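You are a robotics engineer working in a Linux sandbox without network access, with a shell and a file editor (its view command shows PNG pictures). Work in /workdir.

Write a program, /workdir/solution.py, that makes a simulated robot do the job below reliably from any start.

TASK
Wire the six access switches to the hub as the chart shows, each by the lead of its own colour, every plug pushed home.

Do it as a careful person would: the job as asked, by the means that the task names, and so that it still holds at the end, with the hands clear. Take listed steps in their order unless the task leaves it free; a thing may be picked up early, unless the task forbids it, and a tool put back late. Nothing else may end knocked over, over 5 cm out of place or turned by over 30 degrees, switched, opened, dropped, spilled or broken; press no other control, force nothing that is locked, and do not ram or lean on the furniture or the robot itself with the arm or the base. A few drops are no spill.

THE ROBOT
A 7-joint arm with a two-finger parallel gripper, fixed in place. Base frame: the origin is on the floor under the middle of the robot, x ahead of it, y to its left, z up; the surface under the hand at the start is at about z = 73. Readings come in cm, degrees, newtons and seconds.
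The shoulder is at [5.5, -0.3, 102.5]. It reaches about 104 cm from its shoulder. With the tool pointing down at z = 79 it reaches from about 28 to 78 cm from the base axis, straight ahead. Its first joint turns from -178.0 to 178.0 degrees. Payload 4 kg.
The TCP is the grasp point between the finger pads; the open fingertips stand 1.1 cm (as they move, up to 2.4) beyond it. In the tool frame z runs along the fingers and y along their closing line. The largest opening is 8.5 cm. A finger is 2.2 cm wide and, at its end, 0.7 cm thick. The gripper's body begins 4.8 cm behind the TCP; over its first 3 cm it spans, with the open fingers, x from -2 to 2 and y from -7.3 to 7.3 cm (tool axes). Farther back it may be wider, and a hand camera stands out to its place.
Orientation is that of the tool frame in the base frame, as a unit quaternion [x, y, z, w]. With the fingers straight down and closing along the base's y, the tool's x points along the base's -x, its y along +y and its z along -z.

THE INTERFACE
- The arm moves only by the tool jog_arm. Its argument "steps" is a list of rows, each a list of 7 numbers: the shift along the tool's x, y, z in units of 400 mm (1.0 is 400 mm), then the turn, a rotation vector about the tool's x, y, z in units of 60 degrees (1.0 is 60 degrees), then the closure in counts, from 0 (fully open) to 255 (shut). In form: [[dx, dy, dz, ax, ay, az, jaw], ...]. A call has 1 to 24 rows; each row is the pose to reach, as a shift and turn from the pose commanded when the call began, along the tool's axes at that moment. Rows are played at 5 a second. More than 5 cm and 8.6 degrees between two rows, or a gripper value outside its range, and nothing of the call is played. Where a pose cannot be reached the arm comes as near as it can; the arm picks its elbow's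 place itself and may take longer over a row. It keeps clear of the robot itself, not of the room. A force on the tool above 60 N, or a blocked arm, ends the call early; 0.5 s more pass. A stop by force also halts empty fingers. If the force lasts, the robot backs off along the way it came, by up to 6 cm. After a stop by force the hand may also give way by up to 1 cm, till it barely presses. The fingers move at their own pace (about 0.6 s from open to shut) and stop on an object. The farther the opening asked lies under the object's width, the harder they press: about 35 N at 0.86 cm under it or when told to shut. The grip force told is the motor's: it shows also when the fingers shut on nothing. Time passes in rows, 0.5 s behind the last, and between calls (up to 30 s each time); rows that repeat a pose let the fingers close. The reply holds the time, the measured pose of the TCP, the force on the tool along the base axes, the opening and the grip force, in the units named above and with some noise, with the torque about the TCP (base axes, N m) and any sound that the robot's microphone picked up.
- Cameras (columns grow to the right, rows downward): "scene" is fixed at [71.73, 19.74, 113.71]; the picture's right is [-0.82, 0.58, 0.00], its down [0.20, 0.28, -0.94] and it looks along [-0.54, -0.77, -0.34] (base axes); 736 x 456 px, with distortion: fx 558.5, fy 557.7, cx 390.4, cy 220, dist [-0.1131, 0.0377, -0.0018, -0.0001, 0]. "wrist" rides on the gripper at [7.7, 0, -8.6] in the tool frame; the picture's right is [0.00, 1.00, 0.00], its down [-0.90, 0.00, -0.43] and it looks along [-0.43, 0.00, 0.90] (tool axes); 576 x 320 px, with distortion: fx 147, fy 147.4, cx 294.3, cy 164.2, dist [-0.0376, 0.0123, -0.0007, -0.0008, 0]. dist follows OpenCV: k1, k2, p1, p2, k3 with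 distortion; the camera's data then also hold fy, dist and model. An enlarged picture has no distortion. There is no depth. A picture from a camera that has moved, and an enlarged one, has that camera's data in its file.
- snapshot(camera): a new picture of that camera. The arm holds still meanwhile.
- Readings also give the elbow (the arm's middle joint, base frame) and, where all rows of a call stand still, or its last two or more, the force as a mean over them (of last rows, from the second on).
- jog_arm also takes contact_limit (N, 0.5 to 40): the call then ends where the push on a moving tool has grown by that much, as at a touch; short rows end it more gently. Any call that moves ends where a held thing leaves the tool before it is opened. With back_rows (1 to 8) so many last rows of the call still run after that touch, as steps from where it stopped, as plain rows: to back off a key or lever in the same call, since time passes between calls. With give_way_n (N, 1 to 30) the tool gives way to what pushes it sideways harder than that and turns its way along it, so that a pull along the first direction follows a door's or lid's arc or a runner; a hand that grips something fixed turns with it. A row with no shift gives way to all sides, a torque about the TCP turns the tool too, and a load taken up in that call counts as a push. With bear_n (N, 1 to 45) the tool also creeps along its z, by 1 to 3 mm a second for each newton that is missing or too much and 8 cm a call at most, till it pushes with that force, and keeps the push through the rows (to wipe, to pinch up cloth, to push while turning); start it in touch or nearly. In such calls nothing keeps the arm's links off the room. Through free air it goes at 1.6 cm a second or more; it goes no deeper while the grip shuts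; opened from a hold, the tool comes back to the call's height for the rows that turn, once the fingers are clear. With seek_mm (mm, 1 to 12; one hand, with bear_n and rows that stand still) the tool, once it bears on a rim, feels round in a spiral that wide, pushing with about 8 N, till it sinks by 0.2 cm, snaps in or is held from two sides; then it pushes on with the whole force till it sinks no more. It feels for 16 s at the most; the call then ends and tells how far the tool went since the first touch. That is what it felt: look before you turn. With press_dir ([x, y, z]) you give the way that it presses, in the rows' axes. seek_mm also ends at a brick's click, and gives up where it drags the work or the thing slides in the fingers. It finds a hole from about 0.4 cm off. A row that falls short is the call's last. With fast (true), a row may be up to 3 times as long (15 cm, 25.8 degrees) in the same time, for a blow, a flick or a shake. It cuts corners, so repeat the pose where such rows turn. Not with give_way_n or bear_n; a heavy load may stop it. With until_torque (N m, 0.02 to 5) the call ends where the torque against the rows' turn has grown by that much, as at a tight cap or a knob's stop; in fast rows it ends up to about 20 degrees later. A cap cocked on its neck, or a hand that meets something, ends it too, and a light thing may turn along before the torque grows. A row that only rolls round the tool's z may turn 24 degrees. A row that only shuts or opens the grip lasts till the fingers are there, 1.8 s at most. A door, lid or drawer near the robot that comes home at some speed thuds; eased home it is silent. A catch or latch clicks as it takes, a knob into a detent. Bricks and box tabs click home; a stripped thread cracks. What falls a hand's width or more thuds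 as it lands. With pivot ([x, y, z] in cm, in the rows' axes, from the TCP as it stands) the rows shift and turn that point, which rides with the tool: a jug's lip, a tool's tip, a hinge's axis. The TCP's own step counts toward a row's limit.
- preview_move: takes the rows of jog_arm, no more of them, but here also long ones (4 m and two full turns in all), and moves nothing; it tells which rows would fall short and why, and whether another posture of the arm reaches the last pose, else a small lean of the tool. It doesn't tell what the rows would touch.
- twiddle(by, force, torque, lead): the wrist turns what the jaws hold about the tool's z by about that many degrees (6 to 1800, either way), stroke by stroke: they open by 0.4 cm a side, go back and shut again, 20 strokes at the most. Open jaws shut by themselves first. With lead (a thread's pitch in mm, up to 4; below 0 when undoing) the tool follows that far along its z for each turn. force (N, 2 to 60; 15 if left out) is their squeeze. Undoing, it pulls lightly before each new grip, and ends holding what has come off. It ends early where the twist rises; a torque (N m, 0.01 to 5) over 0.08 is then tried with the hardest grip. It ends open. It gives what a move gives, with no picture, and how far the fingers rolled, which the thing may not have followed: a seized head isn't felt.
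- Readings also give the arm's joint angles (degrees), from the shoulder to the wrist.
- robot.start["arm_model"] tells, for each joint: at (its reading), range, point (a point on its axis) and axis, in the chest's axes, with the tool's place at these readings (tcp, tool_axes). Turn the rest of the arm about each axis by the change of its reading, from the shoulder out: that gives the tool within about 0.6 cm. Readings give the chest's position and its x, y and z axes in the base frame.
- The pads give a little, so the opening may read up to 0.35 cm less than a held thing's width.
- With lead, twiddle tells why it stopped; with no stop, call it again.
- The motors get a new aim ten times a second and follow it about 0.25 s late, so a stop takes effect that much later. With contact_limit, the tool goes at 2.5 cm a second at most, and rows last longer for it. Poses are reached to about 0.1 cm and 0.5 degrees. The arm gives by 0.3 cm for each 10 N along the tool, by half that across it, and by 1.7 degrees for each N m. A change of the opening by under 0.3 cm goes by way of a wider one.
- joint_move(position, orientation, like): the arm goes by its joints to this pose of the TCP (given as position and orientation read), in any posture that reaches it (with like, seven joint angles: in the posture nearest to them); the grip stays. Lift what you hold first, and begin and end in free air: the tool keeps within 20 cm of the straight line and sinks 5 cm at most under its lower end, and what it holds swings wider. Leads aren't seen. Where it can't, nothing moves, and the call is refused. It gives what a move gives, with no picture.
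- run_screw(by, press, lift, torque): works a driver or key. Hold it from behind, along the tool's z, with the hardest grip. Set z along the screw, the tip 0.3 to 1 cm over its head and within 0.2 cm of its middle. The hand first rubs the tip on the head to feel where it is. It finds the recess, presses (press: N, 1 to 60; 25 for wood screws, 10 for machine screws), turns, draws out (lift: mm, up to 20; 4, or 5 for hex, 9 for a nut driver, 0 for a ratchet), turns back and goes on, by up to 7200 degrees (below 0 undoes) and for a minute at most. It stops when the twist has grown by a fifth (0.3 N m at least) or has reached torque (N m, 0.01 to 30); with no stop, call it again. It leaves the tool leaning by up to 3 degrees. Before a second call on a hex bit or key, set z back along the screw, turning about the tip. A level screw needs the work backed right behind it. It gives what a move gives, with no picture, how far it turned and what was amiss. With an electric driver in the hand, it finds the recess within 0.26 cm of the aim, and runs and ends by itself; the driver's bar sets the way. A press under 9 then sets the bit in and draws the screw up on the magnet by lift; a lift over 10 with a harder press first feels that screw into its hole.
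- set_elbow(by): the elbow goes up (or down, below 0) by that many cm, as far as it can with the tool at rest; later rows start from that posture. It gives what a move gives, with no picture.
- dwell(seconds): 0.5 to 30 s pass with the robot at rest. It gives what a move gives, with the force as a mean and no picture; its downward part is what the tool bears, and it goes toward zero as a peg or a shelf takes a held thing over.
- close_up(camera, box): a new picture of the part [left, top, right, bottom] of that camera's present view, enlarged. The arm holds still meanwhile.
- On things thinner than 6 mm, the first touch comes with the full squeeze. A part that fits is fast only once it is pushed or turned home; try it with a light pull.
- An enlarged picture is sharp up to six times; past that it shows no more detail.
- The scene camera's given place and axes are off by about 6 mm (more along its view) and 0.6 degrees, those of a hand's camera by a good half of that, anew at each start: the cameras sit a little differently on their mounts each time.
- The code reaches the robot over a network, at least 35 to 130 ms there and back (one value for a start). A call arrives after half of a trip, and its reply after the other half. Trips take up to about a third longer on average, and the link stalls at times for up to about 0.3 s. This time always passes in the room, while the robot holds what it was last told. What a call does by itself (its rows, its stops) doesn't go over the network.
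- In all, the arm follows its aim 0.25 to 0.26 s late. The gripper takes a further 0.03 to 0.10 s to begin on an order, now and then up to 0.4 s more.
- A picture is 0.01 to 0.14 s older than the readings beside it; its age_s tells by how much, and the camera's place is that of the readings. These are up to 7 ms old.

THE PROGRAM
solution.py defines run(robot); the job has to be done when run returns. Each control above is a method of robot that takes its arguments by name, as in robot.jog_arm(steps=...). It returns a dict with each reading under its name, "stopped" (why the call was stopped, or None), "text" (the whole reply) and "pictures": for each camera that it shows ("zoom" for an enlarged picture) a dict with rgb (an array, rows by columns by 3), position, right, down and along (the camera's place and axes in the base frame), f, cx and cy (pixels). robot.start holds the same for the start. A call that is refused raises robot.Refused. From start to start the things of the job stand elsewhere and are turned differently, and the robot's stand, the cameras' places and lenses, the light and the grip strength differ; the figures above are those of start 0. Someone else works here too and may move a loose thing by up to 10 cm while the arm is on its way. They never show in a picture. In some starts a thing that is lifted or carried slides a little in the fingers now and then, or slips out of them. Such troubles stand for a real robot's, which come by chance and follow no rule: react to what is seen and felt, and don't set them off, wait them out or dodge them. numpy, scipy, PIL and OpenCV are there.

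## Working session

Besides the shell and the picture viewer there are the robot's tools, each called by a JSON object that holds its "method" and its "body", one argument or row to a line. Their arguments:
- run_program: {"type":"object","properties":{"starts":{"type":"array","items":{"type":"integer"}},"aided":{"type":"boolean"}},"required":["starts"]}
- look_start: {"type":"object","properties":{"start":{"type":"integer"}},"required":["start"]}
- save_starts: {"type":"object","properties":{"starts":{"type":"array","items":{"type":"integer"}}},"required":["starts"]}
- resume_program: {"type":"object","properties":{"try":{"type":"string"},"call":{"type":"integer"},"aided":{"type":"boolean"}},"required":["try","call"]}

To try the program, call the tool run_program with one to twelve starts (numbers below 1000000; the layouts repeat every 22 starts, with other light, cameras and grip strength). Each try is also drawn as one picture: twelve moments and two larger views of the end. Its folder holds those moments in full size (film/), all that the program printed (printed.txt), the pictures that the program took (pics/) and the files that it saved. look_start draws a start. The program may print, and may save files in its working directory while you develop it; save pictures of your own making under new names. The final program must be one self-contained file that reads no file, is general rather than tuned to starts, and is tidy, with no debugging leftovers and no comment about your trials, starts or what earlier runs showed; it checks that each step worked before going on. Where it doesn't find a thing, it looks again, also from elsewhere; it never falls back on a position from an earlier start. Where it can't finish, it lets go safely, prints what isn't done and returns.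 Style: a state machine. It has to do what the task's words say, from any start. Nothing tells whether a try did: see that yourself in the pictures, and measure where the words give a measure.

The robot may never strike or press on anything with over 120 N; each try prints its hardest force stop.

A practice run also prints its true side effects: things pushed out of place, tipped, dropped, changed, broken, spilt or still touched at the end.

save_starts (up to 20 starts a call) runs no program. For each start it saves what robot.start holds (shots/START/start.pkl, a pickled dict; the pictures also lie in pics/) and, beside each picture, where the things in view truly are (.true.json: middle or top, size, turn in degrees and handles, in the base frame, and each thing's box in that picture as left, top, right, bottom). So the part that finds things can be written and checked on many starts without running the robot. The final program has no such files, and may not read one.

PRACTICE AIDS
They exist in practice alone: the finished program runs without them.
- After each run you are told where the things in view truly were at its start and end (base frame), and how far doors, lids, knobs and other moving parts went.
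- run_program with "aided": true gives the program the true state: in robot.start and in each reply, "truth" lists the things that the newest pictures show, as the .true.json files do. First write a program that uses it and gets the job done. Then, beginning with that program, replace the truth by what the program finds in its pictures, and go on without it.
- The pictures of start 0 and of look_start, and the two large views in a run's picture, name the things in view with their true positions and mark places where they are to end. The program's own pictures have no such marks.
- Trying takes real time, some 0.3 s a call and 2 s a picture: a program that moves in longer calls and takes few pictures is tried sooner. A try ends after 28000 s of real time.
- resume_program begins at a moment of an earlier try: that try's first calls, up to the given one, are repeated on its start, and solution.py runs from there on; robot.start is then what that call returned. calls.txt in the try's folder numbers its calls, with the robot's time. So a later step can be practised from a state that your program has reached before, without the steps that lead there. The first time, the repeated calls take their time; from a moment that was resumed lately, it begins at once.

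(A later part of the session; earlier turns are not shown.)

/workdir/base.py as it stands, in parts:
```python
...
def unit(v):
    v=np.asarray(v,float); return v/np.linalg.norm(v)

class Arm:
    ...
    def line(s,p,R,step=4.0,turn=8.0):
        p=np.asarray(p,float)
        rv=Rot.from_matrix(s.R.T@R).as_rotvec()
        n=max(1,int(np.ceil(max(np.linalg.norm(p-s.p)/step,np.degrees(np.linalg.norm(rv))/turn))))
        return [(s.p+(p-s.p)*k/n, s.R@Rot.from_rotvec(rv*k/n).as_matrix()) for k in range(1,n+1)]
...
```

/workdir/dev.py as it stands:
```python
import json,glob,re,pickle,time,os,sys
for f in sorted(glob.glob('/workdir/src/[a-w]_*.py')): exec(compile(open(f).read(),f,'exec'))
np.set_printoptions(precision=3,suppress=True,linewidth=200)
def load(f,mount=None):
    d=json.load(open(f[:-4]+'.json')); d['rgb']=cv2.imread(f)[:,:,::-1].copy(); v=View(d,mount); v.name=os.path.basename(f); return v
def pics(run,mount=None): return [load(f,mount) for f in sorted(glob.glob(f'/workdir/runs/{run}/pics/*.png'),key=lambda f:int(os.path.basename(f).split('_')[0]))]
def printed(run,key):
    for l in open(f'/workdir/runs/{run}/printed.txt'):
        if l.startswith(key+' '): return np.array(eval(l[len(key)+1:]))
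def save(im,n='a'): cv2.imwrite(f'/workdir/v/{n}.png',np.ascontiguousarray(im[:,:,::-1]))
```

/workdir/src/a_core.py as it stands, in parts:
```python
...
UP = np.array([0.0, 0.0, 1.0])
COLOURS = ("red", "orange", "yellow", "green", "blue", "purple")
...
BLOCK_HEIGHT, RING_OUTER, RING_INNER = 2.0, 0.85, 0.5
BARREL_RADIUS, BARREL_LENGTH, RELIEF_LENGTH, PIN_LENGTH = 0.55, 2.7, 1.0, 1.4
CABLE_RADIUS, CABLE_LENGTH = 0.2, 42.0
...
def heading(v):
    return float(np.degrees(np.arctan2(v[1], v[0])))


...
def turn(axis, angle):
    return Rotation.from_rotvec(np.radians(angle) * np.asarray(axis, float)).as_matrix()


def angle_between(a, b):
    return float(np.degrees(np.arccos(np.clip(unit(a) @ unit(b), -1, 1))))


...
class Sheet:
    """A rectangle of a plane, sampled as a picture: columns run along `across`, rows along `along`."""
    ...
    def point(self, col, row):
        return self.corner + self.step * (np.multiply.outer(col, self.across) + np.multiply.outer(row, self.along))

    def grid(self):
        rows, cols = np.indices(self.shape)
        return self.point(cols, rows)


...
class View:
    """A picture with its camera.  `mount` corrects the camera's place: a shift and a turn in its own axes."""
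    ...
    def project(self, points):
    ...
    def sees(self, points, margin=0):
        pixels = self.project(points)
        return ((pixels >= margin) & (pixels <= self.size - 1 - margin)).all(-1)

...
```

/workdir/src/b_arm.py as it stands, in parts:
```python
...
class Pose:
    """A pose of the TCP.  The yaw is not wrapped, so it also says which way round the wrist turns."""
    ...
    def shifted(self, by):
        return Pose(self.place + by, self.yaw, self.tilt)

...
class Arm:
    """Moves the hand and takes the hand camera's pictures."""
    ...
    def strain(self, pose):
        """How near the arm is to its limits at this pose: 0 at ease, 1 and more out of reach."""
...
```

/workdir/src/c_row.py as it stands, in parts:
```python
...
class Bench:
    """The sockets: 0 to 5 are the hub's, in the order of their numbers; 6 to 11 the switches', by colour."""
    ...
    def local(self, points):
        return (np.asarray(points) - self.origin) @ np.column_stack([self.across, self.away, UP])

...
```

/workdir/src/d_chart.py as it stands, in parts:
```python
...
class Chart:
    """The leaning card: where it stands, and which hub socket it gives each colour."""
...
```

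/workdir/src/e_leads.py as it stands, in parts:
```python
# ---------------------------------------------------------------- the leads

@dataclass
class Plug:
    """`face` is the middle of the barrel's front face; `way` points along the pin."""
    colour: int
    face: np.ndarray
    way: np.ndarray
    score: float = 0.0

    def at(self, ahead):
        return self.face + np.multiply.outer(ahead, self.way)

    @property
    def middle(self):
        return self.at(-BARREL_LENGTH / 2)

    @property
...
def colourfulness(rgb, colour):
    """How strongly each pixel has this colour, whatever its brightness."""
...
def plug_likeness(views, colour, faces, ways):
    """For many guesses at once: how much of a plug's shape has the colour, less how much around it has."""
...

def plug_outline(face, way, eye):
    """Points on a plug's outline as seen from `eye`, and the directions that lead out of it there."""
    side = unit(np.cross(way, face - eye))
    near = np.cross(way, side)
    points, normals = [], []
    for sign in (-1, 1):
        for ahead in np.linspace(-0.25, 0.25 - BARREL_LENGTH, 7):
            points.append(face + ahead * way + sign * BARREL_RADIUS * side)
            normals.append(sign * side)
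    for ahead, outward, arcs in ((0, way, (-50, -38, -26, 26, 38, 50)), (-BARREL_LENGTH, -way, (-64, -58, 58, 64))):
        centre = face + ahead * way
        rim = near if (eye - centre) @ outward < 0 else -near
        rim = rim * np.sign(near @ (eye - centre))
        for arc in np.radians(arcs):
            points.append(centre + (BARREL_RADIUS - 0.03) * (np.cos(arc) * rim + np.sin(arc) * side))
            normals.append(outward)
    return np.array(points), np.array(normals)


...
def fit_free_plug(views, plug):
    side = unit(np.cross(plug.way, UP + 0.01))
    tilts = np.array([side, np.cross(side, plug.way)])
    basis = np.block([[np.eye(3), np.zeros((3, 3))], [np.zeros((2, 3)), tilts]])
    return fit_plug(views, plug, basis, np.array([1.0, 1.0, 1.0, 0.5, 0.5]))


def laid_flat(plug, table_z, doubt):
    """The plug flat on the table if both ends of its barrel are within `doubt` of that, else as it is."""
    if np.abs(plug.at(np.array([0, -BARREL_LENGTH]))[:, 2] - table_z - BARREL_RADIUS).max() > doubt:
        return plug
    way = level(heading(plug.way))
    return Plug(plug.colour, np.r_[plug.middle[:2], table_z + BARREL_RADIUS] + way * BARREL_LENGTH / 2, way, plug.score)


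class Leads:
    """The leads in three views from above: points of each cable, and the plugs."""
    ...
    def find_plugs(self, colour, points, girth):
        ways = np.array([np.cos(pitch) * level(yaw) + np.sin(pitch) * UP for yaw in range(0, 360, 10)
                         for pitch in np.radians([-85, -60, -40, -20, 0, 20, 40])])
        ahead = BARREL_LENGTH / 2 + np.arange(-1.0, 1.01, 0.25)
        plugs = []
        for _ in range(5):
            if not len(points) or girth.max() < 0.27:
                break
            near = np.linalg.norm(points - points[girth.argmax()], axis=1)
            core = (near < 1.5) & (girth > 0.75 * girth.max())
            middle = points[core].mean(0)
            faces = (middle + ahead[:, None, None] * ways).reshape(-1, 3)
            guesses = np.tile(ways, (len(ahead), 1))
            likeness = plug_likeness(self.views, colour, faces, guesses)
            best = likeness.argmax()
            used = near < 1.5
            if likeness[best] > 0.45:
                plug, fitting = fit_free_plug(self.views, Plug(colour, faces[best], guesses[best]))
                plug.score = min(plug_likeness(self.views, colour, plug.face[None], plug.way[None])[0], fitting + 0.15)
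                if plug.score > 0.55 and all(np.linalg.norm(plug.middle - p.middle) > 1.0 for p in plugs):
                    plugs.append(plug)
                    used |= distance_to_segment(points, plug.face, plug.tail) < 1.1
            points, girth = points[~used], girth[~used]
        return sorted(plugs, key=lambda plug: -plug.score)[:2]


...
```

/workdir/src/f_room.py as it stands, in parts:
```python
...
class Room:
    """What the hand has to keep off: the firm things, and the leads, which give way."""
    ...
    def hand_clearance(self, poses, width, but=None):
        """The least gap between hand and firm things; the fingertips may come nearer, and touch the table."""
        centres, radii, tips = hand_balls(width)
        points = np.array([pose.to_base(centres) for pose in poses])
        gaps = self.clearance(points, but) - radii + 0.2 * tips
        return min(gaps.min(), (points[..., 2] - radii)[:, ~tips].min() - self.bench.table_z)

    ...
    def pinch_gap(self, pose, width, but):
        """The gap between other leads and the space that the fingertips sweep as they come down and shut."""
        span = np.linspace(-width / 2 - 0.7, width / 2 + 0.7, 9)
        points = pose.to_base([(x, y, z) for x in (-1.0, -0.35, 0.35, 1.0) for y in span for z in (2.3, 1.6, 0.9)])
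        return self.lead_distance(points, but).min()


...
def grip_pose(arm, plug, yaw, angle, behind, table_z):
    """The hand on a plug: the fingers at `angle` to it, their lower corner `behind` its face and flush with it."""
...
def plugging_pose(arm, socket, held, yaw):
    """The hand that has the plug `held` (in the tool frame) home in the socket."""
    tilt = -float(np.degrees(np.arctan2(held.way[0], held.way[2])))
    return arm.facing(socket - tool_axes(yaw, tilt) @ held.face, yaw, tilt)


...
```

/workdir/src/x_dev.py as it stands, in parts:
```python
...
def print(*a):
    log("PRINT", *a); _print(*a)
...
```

View /workdir/v/a.png

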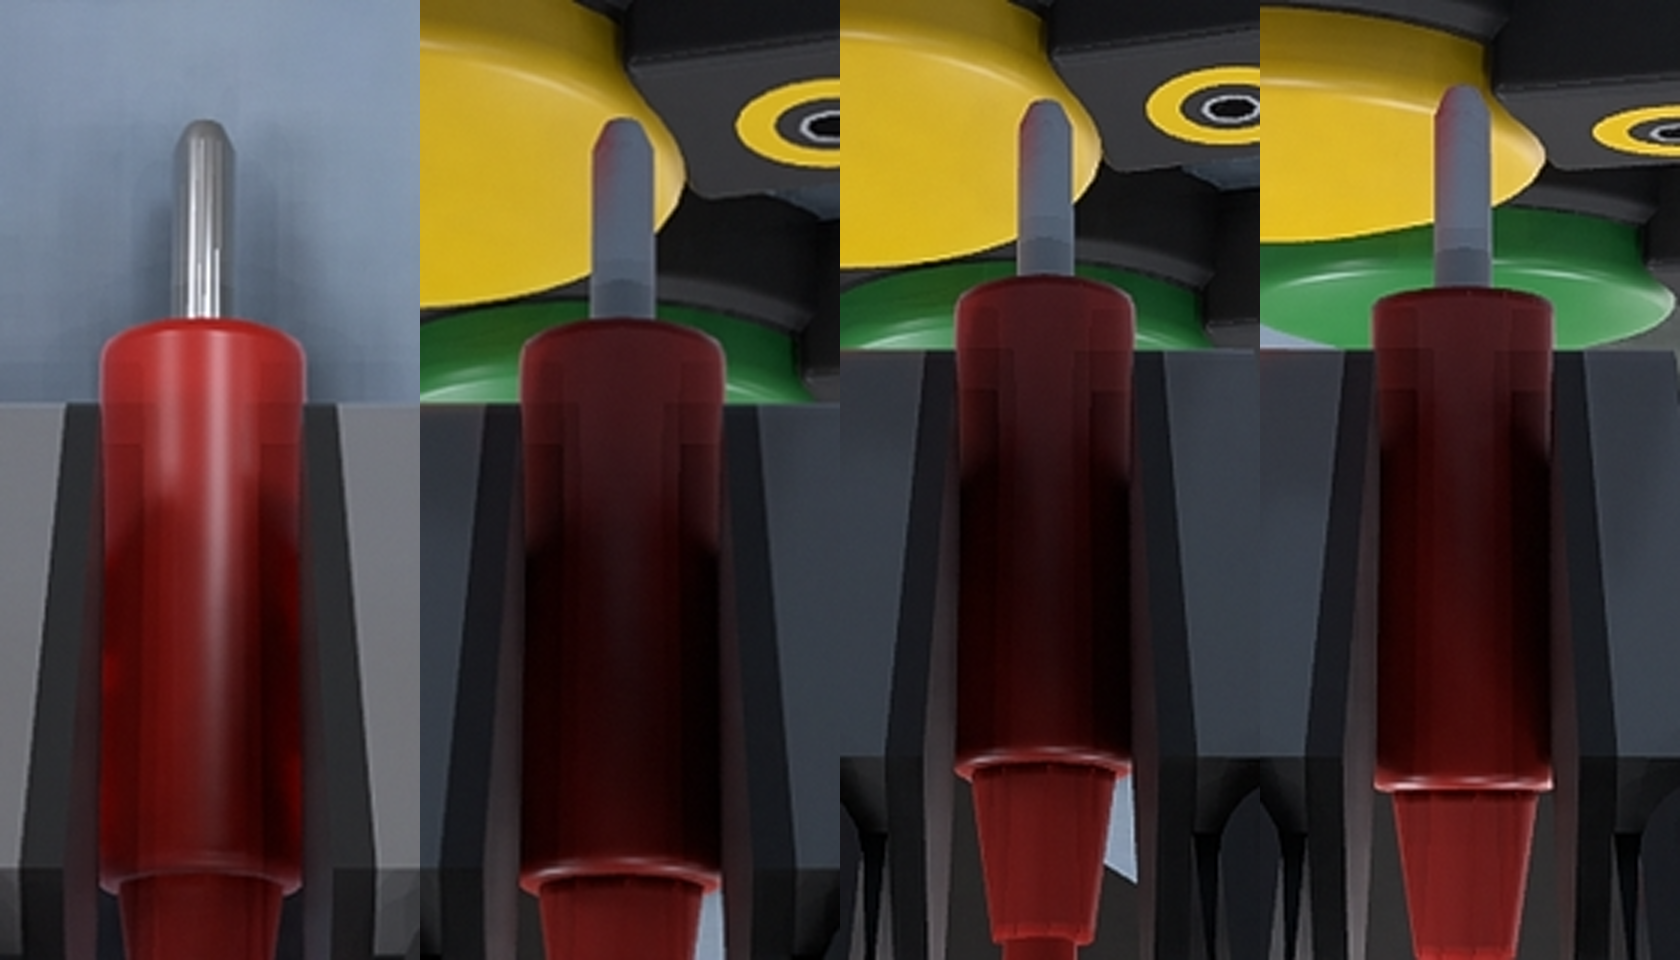

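```bash
cd /workdir && cat > t9.py <<'EOF'
from dev import *
def held_outline(face, way, eye):
    side = unit(np.cross(way, face - eye))
    near = np.cross(way, side); near*=np.sign(near@(eye-face))
    points, normals = [], []
    def add(ahead,radius,arc,n):
        points.append(face+ahead*way+radius*(np.cos(arc)*near+np.sin(arc)*side)); normals.append(n)
    for sign in (-1,1):
        for ahead in (-0.14,-0.24,-0.34,-0.44,-0.9,-1.4,-1.9,-2.2,-2.5): add(ahead,.55,sign*np.pi/2,sign*side)
        for ahead in (0.3,0.55,0.8,1.05): add(ahead,.175,sign*np.pi/2,sign*side)
        for ahead in (-2.95,-3.2,-3.45): add(ahead,.405+(ahead+2.7)*.125,sign*np.pi/2,sign*side)
        flip=0 if (eye-face)@way<0 else np.pi
        for arc in np.radians([5,15,26,36,46,56]): add(-0.005,.5,flip+sign*arc,way)
        add(1.395,.04,sign*np.pi/2,way); add(1.28,.137,sign*np.pi/2,sign*side*.93+.37*way)
        flip=np.pi if (eye-face+2.7*way)@way<0 else 0
        for arc in np.radians([66,72]): add(-2.695,.5,flip+sign*arc,-way)
    return np.array(points), np.array(normals)
def edges(view, plug, search):
    points, normals = held_outline(plug.face, plug.way, view.place)
    pixels = view.project(points)
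    across = unit(view.project(points + 0.05 * normals) - pixels)
    scale = view.scale(plug.face)
    steps = np.arange(-search * scale - 1, search * scale + 1.01, 0.5)
    places = (pixels[:, None] + steps[:, None] * across[:, None]).astype(np.float32)
    prof = cv2.remap(np.sqrt(view.rgb.astype(np.float32)+4), places[..., 0], places[..., 1], cv2.INTER_LINEAR)
    drop = np.linalg.norm(np.diff(cv2.GaussianBlur(prof, (7, 1), 1.2), axis=1),axis=2)
    peak = drop.argmax(1)
    weight = drop ** 2 * (np.abs(np.arange(drop.shape[1]) - peak[:, None]) <= 3)
    offset = weight @ (steps[1:] - 0.25) / (weight.sum(1) + 1e-12)
    found = (drop.max(1) > 0.1) & (peak > 0) & (peak < drop.shape[1] - 1) & view.sees(points, 3)
    return pixels + offset[:, None] * across, across, found
def fit(view,plug,side,searches=(0.2,0.1,0.06,0.05)):
    way=plug.way; normal=np.cross(side,way)
    basis = np.array([[*way, 0, 0, 0], [*normal, 0, 0, 0], [*side, 0, 0, 0], [0, 0, 0, *normal], [0, 0, 0, *side]])
    spread=np.array([.5,.5,.2,.2,.05])
    def moved(x):
        c=x@basis; w=unit(way+c[3:]); return Plug(plug.colour,plug.middle+c[:3]+w*1.35,w)
    def misses(x):
        now=moved(x); return ((view.project(held_outline(now.face,now.way,view.place)[0])-px)*ac).sum(1)[fo]
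    x=np.zeros(5)
    for s in searches:
        px,ac,fo=edges(view,moved(x),s)
        x=least_squares(lambda x:np.r_[misses(x),x/spread],x,loss='cauchy',f_scale=.7,x_scale=spread,ftol=1e-4).x
    m=misses(x); p=moved(x); d=p.at(1.4)-plug.at(1.4)
    return p,np.round([d@way,d@normal,d@side],2),np.degrees([p.way@normal,p.way@side]).round(1),round(np.sum(abs(m)<1)/len(fo),2),(px,fo)
if __name__=='__main__':
    run='012_start7'; mount=printed(run,'mount'); st=pickle.load(open('shots/7/start.pkl','rb'))
    class R: start=st
    arm=Arm(R)
    z=[p for p in pics(run,mount) if p.focal[0]>600][-19:]
    held=Plug(0,np.array([.56,0,3.63]),unit([.639,0,.769]))
    ims=[]
    for v in z:
        A=v.told_axes.T@arm.lens_axes; P=v.told_place-A@arm.lens_place
        g=Plug(0,P+A@held.face,A@held.way)
        p,d,t,f,(px,fo)=fit(v,g,A[:,1]); print(v.name,d,t,f)
        if v in (z[0],z[1],z[2],z[-1]):
            c=int(v.centre[0]); im=cv2.resize(v.rgb[:,c-50:c+50],None,fx=3,fy=3,interpolation=cv2.INTER_CUBIC)
            for q,o in zip(px,fo): cv2.circle(im,tuple(np.rint((q-[c-50,0]+.5)*3-.5).astype(int)),2,(0,255,0) if o else (255,0,255),-1)
            for q in v.project(held_outline(p.face,p.way,v.place)[0]): cv2.circle(im,tuple(np.rint((q-[c-50,0]+.5)*3-.5).astype(int)),1,(255,255,255),-1)
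            ims.append(im)
    save(np.hstack(ims))
EOF
python3 t9.py
```

```text
077_zoom.png [ 0.32 -1.32 -0.09] [-5.  -0.5] 0.54
082_zoom.png [ 0.09 -0.56 -0.05] [10.7  0.1] 0.37
083_zoom.png [ 0.32  0.03 -0.04] [19.5  0.3] 0.58
092_zoom.png [ 0.01 -1.16 -0.05] [-5.7  0. ] 0.58
101_zoom.png [ 0.3   0.08 -0.02] [18.9  0.9] 0.54
111_zoom.png [ 0.21 -0.79 -0.05] [4.1 0.3] 0.48
120_zoom.png [ 0.12 -0.59 -0.05] [3.8 0.2] 0.54
129_zoom.png [-0.01 -0.3  -0.05] [11.1  0.3] 0.54
139_zoom.png [ 0.33 -0.03 -0.03] [16.9  0.5] 0.6
148_zoom.png [ 0.24  0.23 -0.07] [20.2 -0.2] 0.52
157_zoom.png [ 0.35 -0.11 -0.04] [16.6  0.4] 0.65
166_zoom.png [ 0.31  0.08 -0.03] [19.5  0.6] 0.6
175_zoom.png [ 0.27  0.16 -0.06] [19.5  0. ] 0.58
184_zoom.png [ 0.29 -0.99 -0.05] [0.7 0.1] 0.44
193_zoom.png [ 0.31 -0.   -0.05] [15.9  0.3] 0.58
202_zoom.png [-0.01  0.7  -0.01] [ 8.2 -0.1] 0.4
211_zoom.png [ 0.32 -0.01 -0.04] [16.9  0.3] 0.6
220_zoom.png [ 0.24 -0.99 -0.05] [-1.2  0.2] 0.48
229_zoom.png [ 0.29 -0.79 -0.06] [ 0.8 -0.1] 0.56
```

View /workdir/v/a.png

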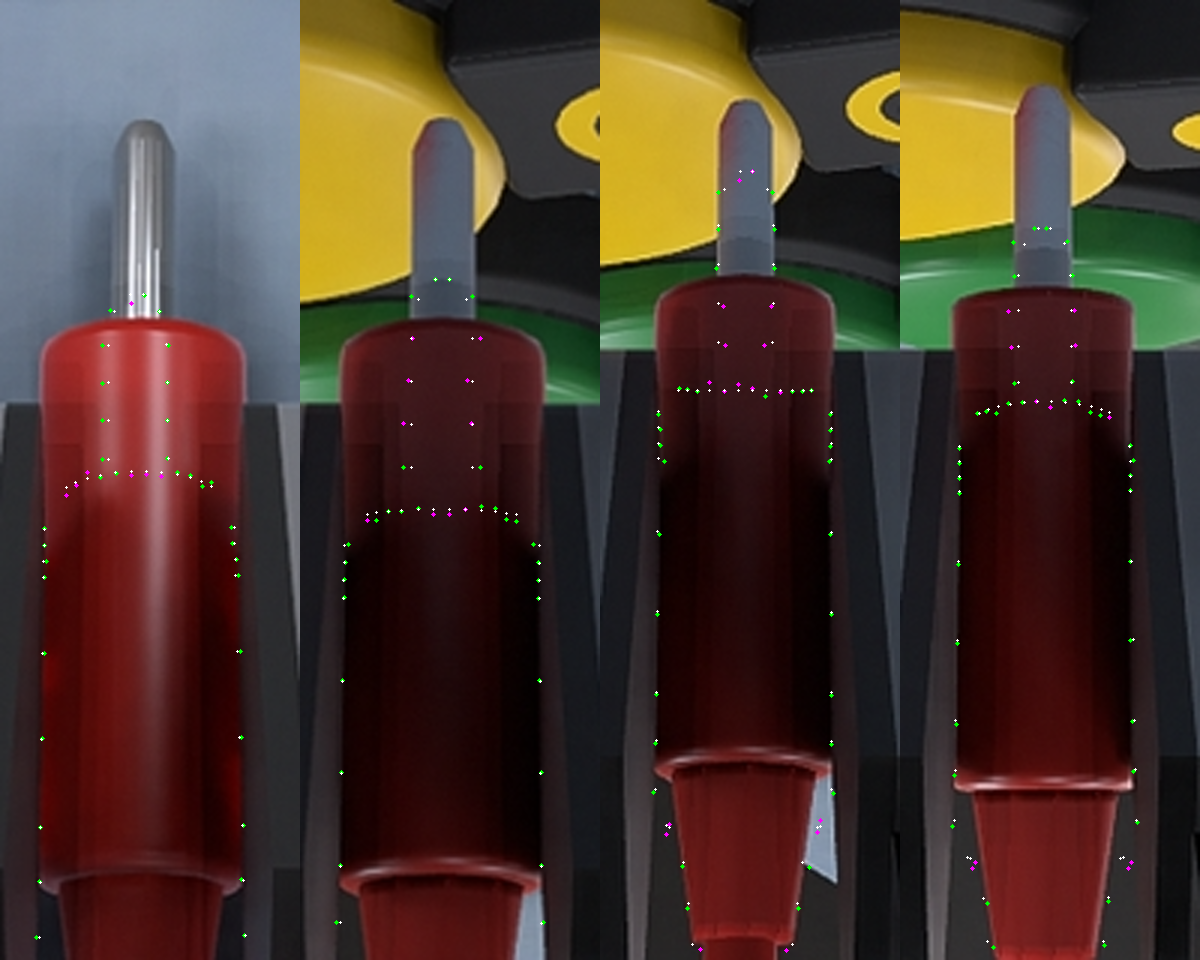

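```bash
cd /workdir && sed -i "s#/printed.txt'#/log.txt'#" dev.py && python3 t9.py
```

```text
077_zoom.png [ 0.06 -0.28  0.03] [1.6 0.6] 0.69
082_zoom.png [-0.08  0.02  0.03] [0.6 0.9] 0.62
083_zoom.png [-0.   -0.13  0.02] [ 1.4 -0. ] 0.75
092_zoom.png [-0.11  0.08  0.02] [ 0.6 -0.1] 0.77
101_zoom.png [-0.1   0.06  0.06] [0.5 0.8] 0.75
111_zoom.png [-0.11  0.07  0.  ] [ 0.4 -0.3] 0.71
120_zoom.png [-0.11  0.07  0.  ] [ 0.3 -0.3] 0.77
129_zoom.png [-0.12  0.05 -0.01] [-0.1 -0.6] 0.71
139_zoom.png [-0.1  -0.03  0.04] [-0.5  0.4] 0.77
148_zoom.png [-0.11 -0.02 -0.01] [-0.6 -0.4] 0.75
157_zoom.png [-0.1  -0.04  0.03] [-0.7  0.2] 0.75
166_zoom.png [-0.12  0.09  0.05] [0.6 0.5] 0.75
175_zoom.png [-0.13  0.11  0.01] [ 0.7 -0.1] 0.77
184_zoom.png [-0.15  0.18  0.02] [1.6 0. ] 0.77
193_zoom.png [-0.17  0.28  0.01] [ 2.8 -0.1] 0.73
202_zoom.png [-0.16  0.26  0.07] [2.7 0.9] 0.71
211_zoom.png [-0.19  0.34  0.03] [4.  0.2] 0.75
220_zoom.png [-0.21  0.46  0.02] [7.5 0. ] 0.71
229_zoom.png [-0.13  0.33  0.01] [9.9 0. ] 0.79
```

View /workdir/v/a.png

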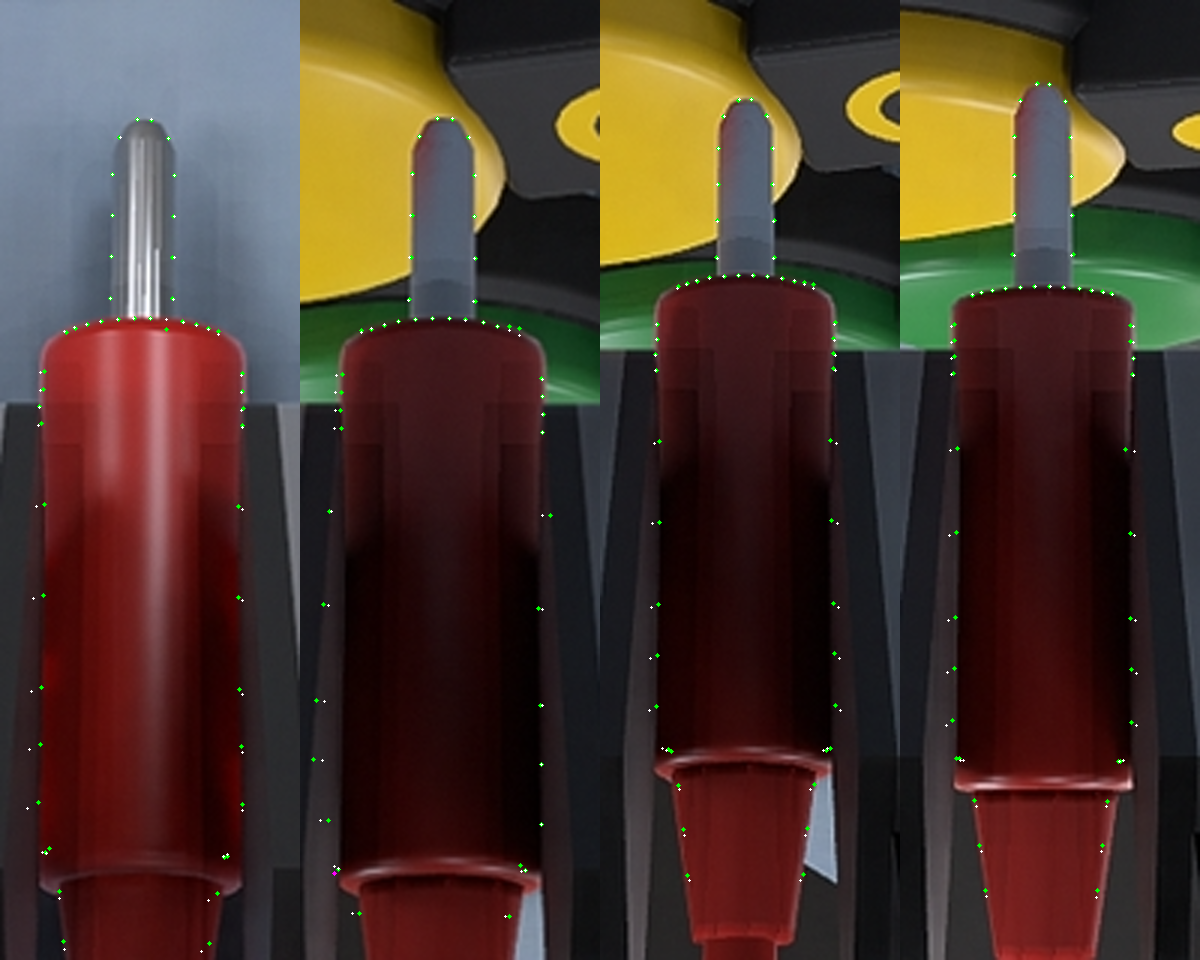

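```bash
cd /workdir && cat > t10.py <<'EOF'
from dev import *
run='012_start7'; mount=printed(run,'mount'); st=pickle.load(open('shots/7/start.pkl','rb'))
class R: start=st
arm=Arm(R)
Z={p.name[:3]:p for p in pics(run,mount)}
held=Plug(0,np.array([.56,0,3.63]),unit([.639,0,.769]))
def frame(v):
    A=v.told_axes.T@arm.lens_axes; return v.told_place-A@arm.lens_place,A
P,A=frame(Z['077']); g=Plug(0,P+A@held.face,A@held.way); print(g.face,g.way)
ims=[]
for n in ('065','067','077','083'):
    v=Z[n]
    if n=='083': P,A=frame(v); g=Plug(0,P+A@held.face,A@held.way)
    side=unit(np.cross(g.way,g.face-v.place))
    sh=Sheet(g.face,g.way,side,(-4.2,1.7),(-.75,.75),.004)
    im=cv2.remap(v.rgb,*v.project(sh.grid()).astype(np.float32).transpose(2,0,1),cv2.INTER_CUBIC)
    im=(255*(im/255.)**.7).astype(np.uint8)
    for a in np.arange(-4.0,1.7,.1):
        x=int(round((a+4.2)/.004)); big=abs(a*2-round(a*2))<1e-6
        cv2.line(im,(x,0),(x,25 if big else 10),(255,255,0),1)
        if big: cv2.putText(im,f'{a:.1f}',(x+2,36),0,.45,(255,255,0),1)
    for r in (-.55,-.5,-.175,.175,.5,.55):
        y=int(round((r+.75)/.004)); im[y,::12]=(0,255,0); im[y,1::12]=(0,255,0)
    print(n,angle_between(g.way,g.face-v.place))
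    ims.append(im)
save(np.vstack(ims))
EOF
python3 t10.py
```

```text
[ 52.187 -30.628  73.536] [ 0.635  0.773 -0.   ]
065 68.1711993119002
067 66.18737727714748
077 67.91510721223443
083 67.92396833184077
```

View /workdir/v/a.png

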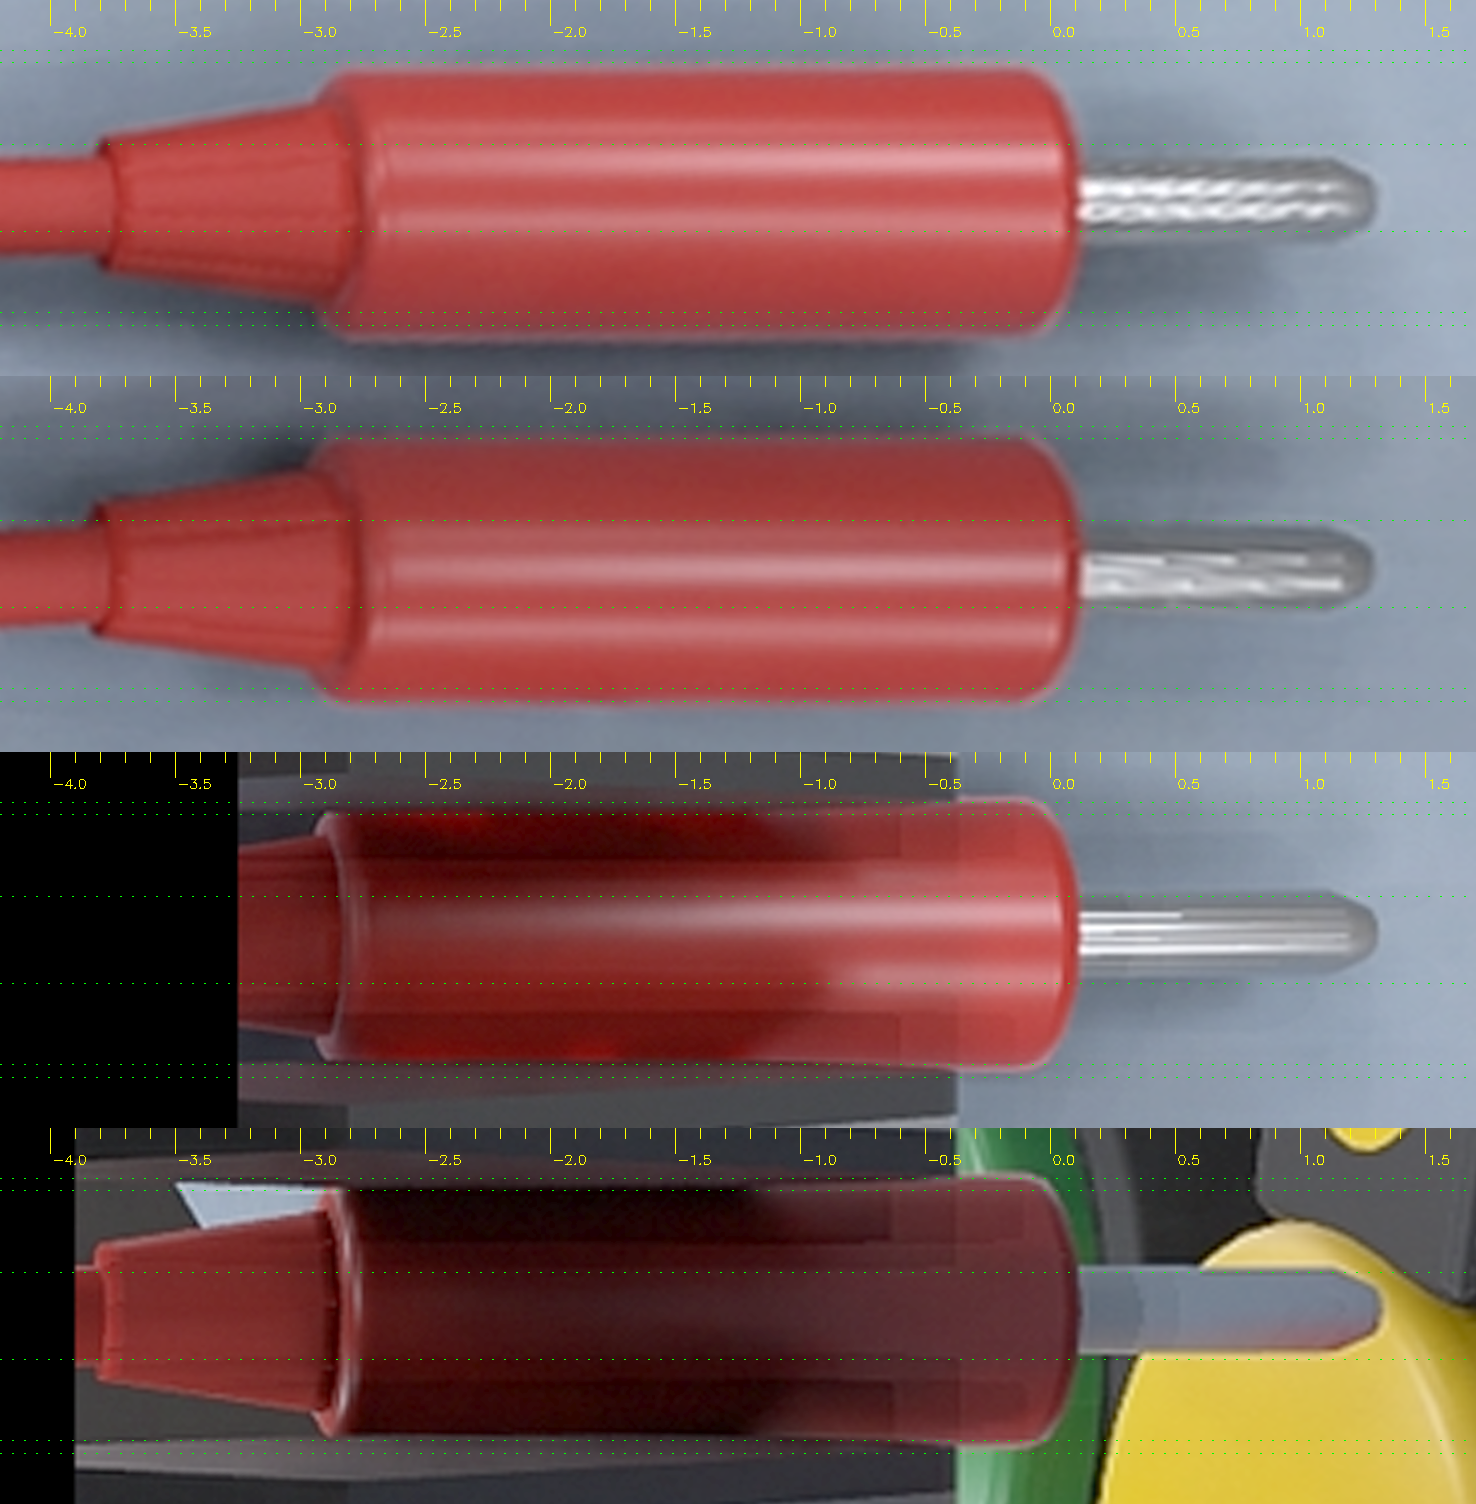

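```bash
cd /workdir && sed -i 's/= 0.55, 2.7, 1.0, 1.4/= 0.55, 2.8, 0.9, 1.4/' src/a_core.py && python3 - <<'EOF'
s=open('t9.py').read()
s=s.replace("for ahead in (-0.14,-0.24,-0.34,-0.44,-0.9,-1.4,-1.9,-2.2,-2.5): add(ahead,.55,","for ahead in SIDES: add(ahead,.543,")
s=s.replace("def held_outline","SIDES=(-0.12,-0.19,-0.26)\ndef held_outline")
s=s.replace("for ahead in (-2.95,-3.2,-3.45): add(ahead,.405+(ahead+2.7)*.125,sign*np.pi/2,sign*side)","for ahead in (-3.0,-3.25,-3.5): add(ahead,.40+(ahead+2.8)*.145,sign*np.pi/2,sign*side)\n        for arc in np.radians([55,65]): add(-3.7,.265,np.pi+sign*arc,-way)")
s=s.replace("for arc in np.radians([66,72]): add(-2.695,.5,flip+sign*arc,-way)","for arc in np.radians([60,66]): add(-2.795,.5,flip+sign*arc,-way)")
s=s.replace("w*1.35","w*1.4").replace("[.56,0,3.63]","[.502,0,3.561]")
open('t9.py','w').write(s)
EOF
python3 t9.py
```

```text
077_zoom.png [-0.01  0.04  0.03] [-0.1  0.2] 0.7
082_zoom.png [-0.    0.04  0.03] [0.4 0.1] 0.7
083_zoom.png [-0.02  0.07  0.03] [0.3 0.2] 0.93
092_zoom.png [-0.02  0.09  0.02] [ 0.4 -0.1] 1.0
101_zoom.png [-0.01  0.07  0.06] [0.3 0.8] 1.0
111_zoom.png [-0.03  0.08  0.  ] [ 0.1 -0.3] 0.98
120_zoom.png [-0.03  0.08  0.  ] [ 0.1 -0.3] 0.98
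129_zoom.png [-0.03  0.06 -0.01] [-0.3 -0.5] 1.0
139_zoom.png [-0.03  0.01  0.04] [-0.9  0.4] 1.0
148_zoom.png [-0.03  0.01 -0.  ] [-0.9 -0.4] 1.0
157_zoom.png [-0.03 -0.01  0.03] [-1.   0.2] 0.98
166_zoom.png [-0.03  0.08  0.05] [0.5 0.5] 1.0
175_zoom.png [-0.05  0.12  0.01] [ 0.5 -0.1] 0.95
184_zoom.png [-0.05  0.17  0.02] [1.5 0. ] 0.98
193_zoom.png [-0.07  0.25  0.01] [ 2.9 -0.1] 0.89
202_zoom.png [-0.05  0.22  0.07] [2.8 0.9] 0.93
211_zoom.png [-0.08  0.29  0.03] [4.3 0.2] 0.91
220_zoom.png [-0.1   0.45  0.02] [8.1 0. ] 0.84
229_zoom.png [-0.14  0.53  0.01] [ 8.4 -0.3] 0.82
```

```bash
cd /workdir && python3 - <<'EOF'
s=open('src/e_leads.py').read()
a=s.index("def plug_outline("); b=s.index("def laid_flat(")
s=s[:a]+'''def plug_outline(plug, eye, held):
    """Points on a plug's outline as seen from `eye`, and the directions that lead out of it there."""
    ahead, radius, arc, end = HELD_OUTLINE if held else LOOSE_OUTLINE
    side = unit(np.cross(plug.way, plug.face - eye))
    near = np.cross(plug.way, side)
    centres = plug.at(ahead)
    hidden = np.where(end * ((eye - centres) @ plug.way) > 0, -1, 1)
    points = centres + radius[:, None] * (np.outer(hidden * np.cos(arc), near) + np.outer(np.sin(arc), side))
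    return points, np.outer(end, plug.way) + np.outer(np.sign(arc) * (end == 0), side)


def outline_edges(view, plug, search, held):
    """The edge near each outline point: pixels, their normals, and which were found."""
    points, normals = plug_outline(plug, view.place, held)
    pixels = view.project(points)
    across = unit(view.project(points + 0.05 * normals) - pixels)
    scale = view.scale(plug.face)
    steps = np.arange(-search * scale - 1, search * scale + 1.01, 0.5)
    places = (pixels[:, None] + steps[:, None] * across[:, None]).astype(np.float32)
    profile = cv2.remap(view.rgb, places[..., 0], places[..., 1], cv2.INTER_LINEAR).astype(np.float32)
    if held:
        drop = np.linalg.norm(np.diff(cv2.GaussianBlur(np.sqrt(profile + 4), (7, 1), 1.2), axis=1), axis=2) / 5
    else:
        drop = np.maximum(-np.diff(cv2.GaussianBlur(colourfulness(profile, plug.colour), (7, 1), 1.2), axis=1), 0)
    peak = drop.argmax(1)
    weight = drop ** 2 * (np.abs(np.arange(drop.shape[1]) - peak[:, None]) <= 3)
    offset = weight @ (steps[1:] - 0.25) / (weight.sum(1) + 1e-12)
    found = (drop.max(1) > 0.02) & (peak > 0) & (peak < drop.shape[1] - 1) & view.sees(points, 3)
    return pixels + offset[:, None] * across, across, found


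def fit_plug(views, plug, side, spread, searches, held=False):
    """Moves a plug till its outline lies on the edges in the views; its score is the share of the outline that fits.

    `spread` gives the likely errors: along the plug, across it and along `side`, then the tilts to those two.
    """
    axes = np.array([plug.way, np.cross(side, plug.way), side])

    def moved(x):
        way = unit(plug.way + x[3:] @ axes[1:])
        return Plug(plug.colour, plug.middle + x[:3] @ axes + way * BARREL_LENGTH / 2, way)

    def misses(x):
        now = moved(x)
        return np.array([((view.project(plug_outline(now, view.place, held)[0]) - pixels) * across).sum(1) * found
                         for view, (pixels, across, found) in zip(views, edges)])

    x = np.zeros(5)
    for search in searches:
        edges = [outline_edges(view, moved(x), search, held) for view in views]
        x = least_squares(lambda x: np.r_[misses(x).ravel(), x / spread], x, loss="cauchy", f_scale=0.8,
                          x_scale=spread, ftol=1e-3).x
    allowed = max(1.2, (0.02 if held else 0.04) * max(view.scale(plug.face) for view in views))
    fits = (np.abs(misses(x)) < allowed) & np.array([found for _, _, found in edges])
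    ends = (HELD_OUTLINE if held else LOOSE_OUTLINE)[3] != 0
    result = moved(x)
    result.score = min(fits[:, ends].mean(), fits[:, ~ends].mean()) if held else fits.mean()
    return result


def fit_loose_plug(views, plug):
    side = unit(np.cross(plug.way, UP + 0.01))
    return fit_plug(views, plug, side, np.array([1.0, 1.0, 1.0, 0.5, 0.5]), (0.35, 0.2, 0.15))


def fit_held_plug(view, plug, side):
    """The plug between the fingers, which close along `side`.  It may have slid or turned since it was last seen."""
    def fit(guess):
        return fit_plug([view], guess, side, np.array([0.5, 0.4, 0.2, 0.2, 0.05]), (0.2, 0.1, 0.06, 0.05), held=True)

    best = fit(plug)
    for swing, slide in product((0, 18, -18), (0, 0.3, -0.3, 0.6, -0.6, 0.9, -0.9, 1.2, -1.2)):
        if best.score > 0.72:
            break
        way = turn(side, swing) @ plug.way
        best = max(best, fit(Plug(plug.colour, plug.at(-2.2) + (2.2 + slide) * way, way)), key=lambda p: p.score)
    return best


'''+s[b:]
s=s.replace('''                plug, fitting = fit_free_plug(self.views, Plug(colour, faces[best], guesses[best]))
                plug.score = min(plug_likeness(self.views, colour, plug.face[None], plug.way[None])[0], fitting + 0.15)
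''','''                plug = fit_loose_plug(self.views, Plug(colour, faces[best], guesses[best]))
                likeness = plug_likeness(self.views, colour, plug.face[None], plug.way[None])[0]
                plug.score = min(likeness, plug.score + 0.15)
''')
s=s.replace('''# ---------------------------------------------------------------- the leads
''','''# ---------------------------------------------------------------- the leads

def outline_table(sides, ends):
    """Outline points as columns: place along the plug, radius, angle round it, and the end (1, -1) they mark."""
    rows = [(ahead, radius, 90, 0) for places, radius in sides for ahead in places]
    rows += [(ahead, radius, arc, np.sign(ahead + 1)) for ahead, radius, arcs in ends for arc in arcs]
    return np.array([(a, r, sign * np.radians(arc), end) for a, r, arc, end in rows for sign in (-1, 1)]).T


LOOSE_OUTLINE = outline_table([(np.linspace(-0.25, -2.55, 7), 0.543)],
                              [(0.0, 0.5, (26, 38, 50)), (-BARREL_LENGTH, 0.5, (60, 66))])
HELD_OUTLINE = outline_table([((-0.12, -0.19, -0.26), 0.543), ((0.3, 0.55, 0.8, 1.05), 0.175), ((1.28,), 0.137),
                              ((-3.0,), 0.371), ((-3.25,), 0.335), ((-3.5,), 0.299)],
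                             [(PIN_LENGTH, 0.04, (90,)), (0.0, 0.5, (5, 15, 26, 36, 46, 56)),
                              (-BARREL_LENGTH, 0.5, (60, 66)), (-BARREL_LENGTH - RELIEF_LENGTH, 0.265, (55, 65))])

''')
open('src/e_leads.py','w').write(s)
EOF
cat > t11.py <<'EOF'
from dev import *
run='012_start7'; mount=printed(run,'mount'); st=pickle.load(open('shots/7/start.pkl','rb'))
class R: start=st
arm=Arm(R)
z=[p for p in pics(run,mount) if p.focal[0]>600][-19:]
held=Plug(0,np.array([.502,0,3.561]),unit([.639,0,.769]))
for v in z[:4]+z[-3:]:
  for sl in (0,.7):
    A=v.told_axes.T@arm.lens_axes; P=v.told_place-A@arm.lens_place
    g=Plug(0,P+A@held.face,A@held.way); t=time.time()
    p=fit_held_plug(v,Plug(0,g.at(sl),g.way),A[:,1]); d=p.at(1.4)-g.at(1.4); n=np.cross(A[:,1],g.way)
    print(v.name,np.round([d@g.way,d@n,d@A[:,1]],2),round(np.degrees(p.way@n),1),round(p.score,2),round(time.time()-t,2))
EOF
python3 t11.py
cat >> dev.py <<'EOF'
def state(run,n):
    mount=printed(run,'mount'); b=Bench(printed(run,'sockets')); c=printed(run,'chart'); ch=Chart(c[:3],c[3]); ch.wiring={0:1,2:3,3:0,4:2,1:5,5:4}
    d=pickle.load(open(f'/workdir/runs/{run}/survey{n:02d}.pkl','rb'))
    vs=[View({**p,'rgb':cv2.imdecode(p['jpg'],1)[:,:,::-1].copy()},mount) for p in d['views']]
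    s=int(run.split('start')[1]); st=pickle.load(open(f'/workdir/shots/{s%22}/start.pkl','rb'))
    class R: start=st
    return Arm(R),b,ch,vs,d['home']
EOF
cat > t12.py <<'EOF'
from dev import *
for run in ('011_start0','011_start6','011_start7'):
    arm,b,ch,vs,home=state(run,1); L=Leads(vs,b,ch); room=Room(b,ch,set(home),L)
    print(run,'shoulder',b.local(arm.shoulder),'chart',b.local(ch.point(np.array([-21.5,21.5]),np.zeros(2))).round(1).tolist())
    for c in (2,5):
        for p in L.plugs[c]:
            p=laid_flat(p,b.table_z,.35)
            pose=grip_pose(arm,p,heading(p.way),40,2,b.table_z)
            print('  ',COLOURS[c],b.local(p.middle).round(1),round(p.score,2),'strain',round(arm.strain(pose),2),round(arm.strain(pose.shifted(8*UP)),2),'firm',round(room.hand_clearance([pose],2),2),'gap',round(room.pinch_gap(pose,2,c),2))
    held=Plug(0,np.array([.55,0,3.6]),unit([.643,0,.766]))
    for i in (6,9,0,5,10,11):
        print('  socket',i,' '.join(f"{arm.strain(plugging_pose(arm,b.sockets[i],held,heading(b.away)+l).shifted(3*UP)):.1f}" for l in range(-180,180,15)))
print(arm.strain(Pose(np.array([27.8,-44.6,92.2]),-45,-39)))
EOF
python3 t12.py
```

```text
077_zoom.png [ 0.11 -0.44  0.02] -3.7 0.68 0.79
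077_zoom.png [-0.    0.01  0.03] -0.0 0.73 0.22
082_zoom.png [0.01 0.01 0.02] 0.6 0.68 0.73
082_zoom.png [0.01 0.01 0.03] 0.7 0.73 0.48
083_zoom.png [-0.01  0.05  0.03] 0.4 0.95 0.01
083_zoom.png [-0.01  0.05  0.03] 0.4 0.91 0.15
092_zoom.png [-0.02  0.08  0.02] 0.6 1.0 0.01
092_zoom.png [-0.02  0.08  0.02] 0.6 1.0 0.13
211_zoom.png [-0.06  0.26  0.03] 4.5 0.82 0.02
211_zoom.png [-0.07  0.26  0.03] 4.5 0.82 0.17
220_zoom.png [-0.12  0.56  0.02] 10.1 0.73 0.09
220_zoom.png [-0.11  0.54  0.02] 10.2 0.68 0.77
229_zoom.png [-0.13  0.51  0.01] 8.7 0.82 0.02
229_zoom.png [-0.13  0.5   0.01] 8.6 0.82 0.15
011_start0 shoulder [-21.272 -40.69   29.483] chart [[-25.4, 34.2, 0.9], [17.4, 29.8, 0.9]]
   yellow [-22.3  25.3   0.5] 1.0 strain 1.09 1.05 firm 1.39 gap 0.06
   yellow [24.1 27.5  0.5] 1.0 strain 1.02 0.97 firm -1.7 gap 4.19
   purple [16.7 26.2  0.5] 1.0 strain 0.43 0.38 firm 0.46 gap 0.05
   purple [-29.5  23.2   0.5] 0.93 strain 0.39 0.34 firm 1.39 gap 3.62
  socket 6 2.0 2.0 2.0 0.7 0.0 0.0 0.0 0.0 0.0 0.0 0.0 0.1 0.3 0.4 0.2 0.0 0.0 0.0 0.0 0.0 0.0 0.0 0.1 0.9
  socket 9 2.0 1.2 0.5 0.0 0.0 0.0 0.0 0.0 0.0 0.0 0.1 0.3 0.3 0.1 0.0 0.0 0.0 0.0 0.0 0.0 0.0 0.5 1.1 2.0
  socket 0 2.0 0.8 0.1 0.0 0.0 0.0 0.0 0.0 0.0 0.0 0.2 0.2 0.1 0.0 0.0 0.0 0.0 0.0 0.0 0.0 0.4 1.1 2.0 2.0
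  socket 5 0.2 0.0 0.0 0.0 0.0 0.0 0.2 0.6 0.9 1.3 1.3 1.0 0.7 0.3 0.0 0.0 0.0 0.0 0.0 0.2 0.4 0.7 0.7 0.5
  socket 10 0.1 0.0 0.0 0.0 0.1 0.7 2.0 2.0 2.0 2.0 2.0 2.0 2.0 1.0 0.4 0.0 0.0 0.0 0.0 0.2 0.5 0.8 0.6 0.4
  socket 11 0.0 0.0 0.5 2.0 2.0 2.0 2.0 2.0 2.0 2.0 2.0 2.0 2.0 2.0 2.0 0.7 0.0 0.0 0.2 0.4 0.7 0.7 0.5 0.2
011_start6 shoulder [-31.843 -28.983  29.486] chart [[-13.2, 34.8, 0.9], [29.8, 34.8, 0.9]]
   yellow [-29.6  24.9   0.5] 1.0 strain 0.02 0.0 firm 1.39 gap 8.0
   yellow [16.4 30.7  0.5] 0.89 strain 0.0 0.0 firm 0.69 gap 7.53
   purple [-13.5  22.7   0.5] 0.84 strain 0.16 0.11 firm 1.39 gap 2.54
   purple [32.5 20.1  0.5] 0.71 strain 0.0 0.0 firm 1.39 gap 5.99
  socket 6 2.0 2.0 2.0 2.0 0.6 0.0 0.0 0.0 0.0 0.0 0.0 0.0 0.0 0.0 0.0 0.0 0.0 0.0 0.0 0.0 0.8 2.0 2.0 2.0
  socket 9 2.0 2.0 0.5 0.0 0.0 0.0 0.0 0.0 0.0 0.0 0.0 0.0 0.0 0.0 0.0 0.0 0.0 0.0 0.1 0.9 2.0 2.0 2.0 2.0
  socket 0 1.2 0.4 0.0 0.0 0.0 0.0 0.0 0.0 0.0 0.0 0.0 0.0 0.0 0.0 0.0 0.0 0.0 0.0 0.5 2.0 2.0 2.0 2.0 2.0
  socket 5 0.0 0.0 0.0 0.0 0.0 0.2 0.6 0.9 1.1 1.1 0.8 0.5 0.1 0.0 0.0 0.0 0.0 0.0 0.2 0.5 0.7 0.7 0.4 0.2
  socket 10 0.0 0.0 0.0 0.2 0.7 2.0 2.0 2.0 2.0 2.0 2.0 2.0 1.0 0.4 0.0 0.0 0.0 0.0 0.3 0.5 0.8 0.6 0.4 0.1
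  socket 11 0.0 0.7 2.0 2.0 2.0 2.0 2.0 2.0 2.0 2.0 2.0 2.0 2.0 2.0 1.0 0.3 0.0 0.1 0.4 0.6 0.8 0.5 0.3 0.0
011_start7 shoulder [-21.171 -45.772  29.496] chart [[-18.3, 30.3, 0.9], [24.6, 32.7, 0.9]]
   yellow [-29.8  29.7   0.6] 1.0 strain 2.0 2.0 firm -0.12 gap 7.92
   yellow [16.6 27.9  0.6] 1.0 strain 2.0 2.0 firm -0.43 gap 6.41
   purple [22.3 19.7  0.6] 1.0 strain 0.38 0.34 firm 1.39 gap 0.13
   purple [-23.9  20.1   0.6] 0.94 strain 0.55 0.5 firm 1.39 gap 4.36
  socket 6 0.7 0.8 0.5 0.3 0.0 0.0 0.0 0.0 0.0 0.0 0.4 0.7 1.0 1.0 0.8 0.6 0.2 0.0 0.0 0.0 0.0 0.0 0.1 0.4
  socket 9 0.8 0.5 0.2 0.0 0.0 0.0 0.0 0.0 0.0 0.4 0.6 0.9 0.9 0.7 0.4 0.1 0.0 0.0 0.0 0.0 0.0 0.2 0.4 0.8
  socket 0 0.8 0.3 0.0 0.0 0.0 0.0 0.0 0.0 0.1 0.4 0.7 0.8 0.7 0.4 0.1 0.0 0.0 0.0 0.0 0.0 0.1 0.3 0.8 1.0
  socket 5 0.3 0.0 0.0 0.0 0.0 0.1 0.6 1.0 2.0 2.0 2.0 2.0 2.0 0.9 0.4 0.0 0.0 0.0 0.0 0.1 0.4 0.6 0.8 0.5
  socket 10 0.2 0.0 0.0 0.0 0.4 1.0 2.0 2.0 2.0 2.0 2.0 2.0 2.0 2.0 1.0 0.4 0.0 0.0 0.0 0.2 0.4 0.7 0.7 0.4
  socket 11 0.0 0.0 0.7 2.0 2.0 2.0 2.0 2.0 2.0 2.0 2.0 2.0 2.0 2.0 2.0 2.0 0.5 0.0 0.1 0.4 0.6 0.8 0.5 0.3
1.1876575428894758
```

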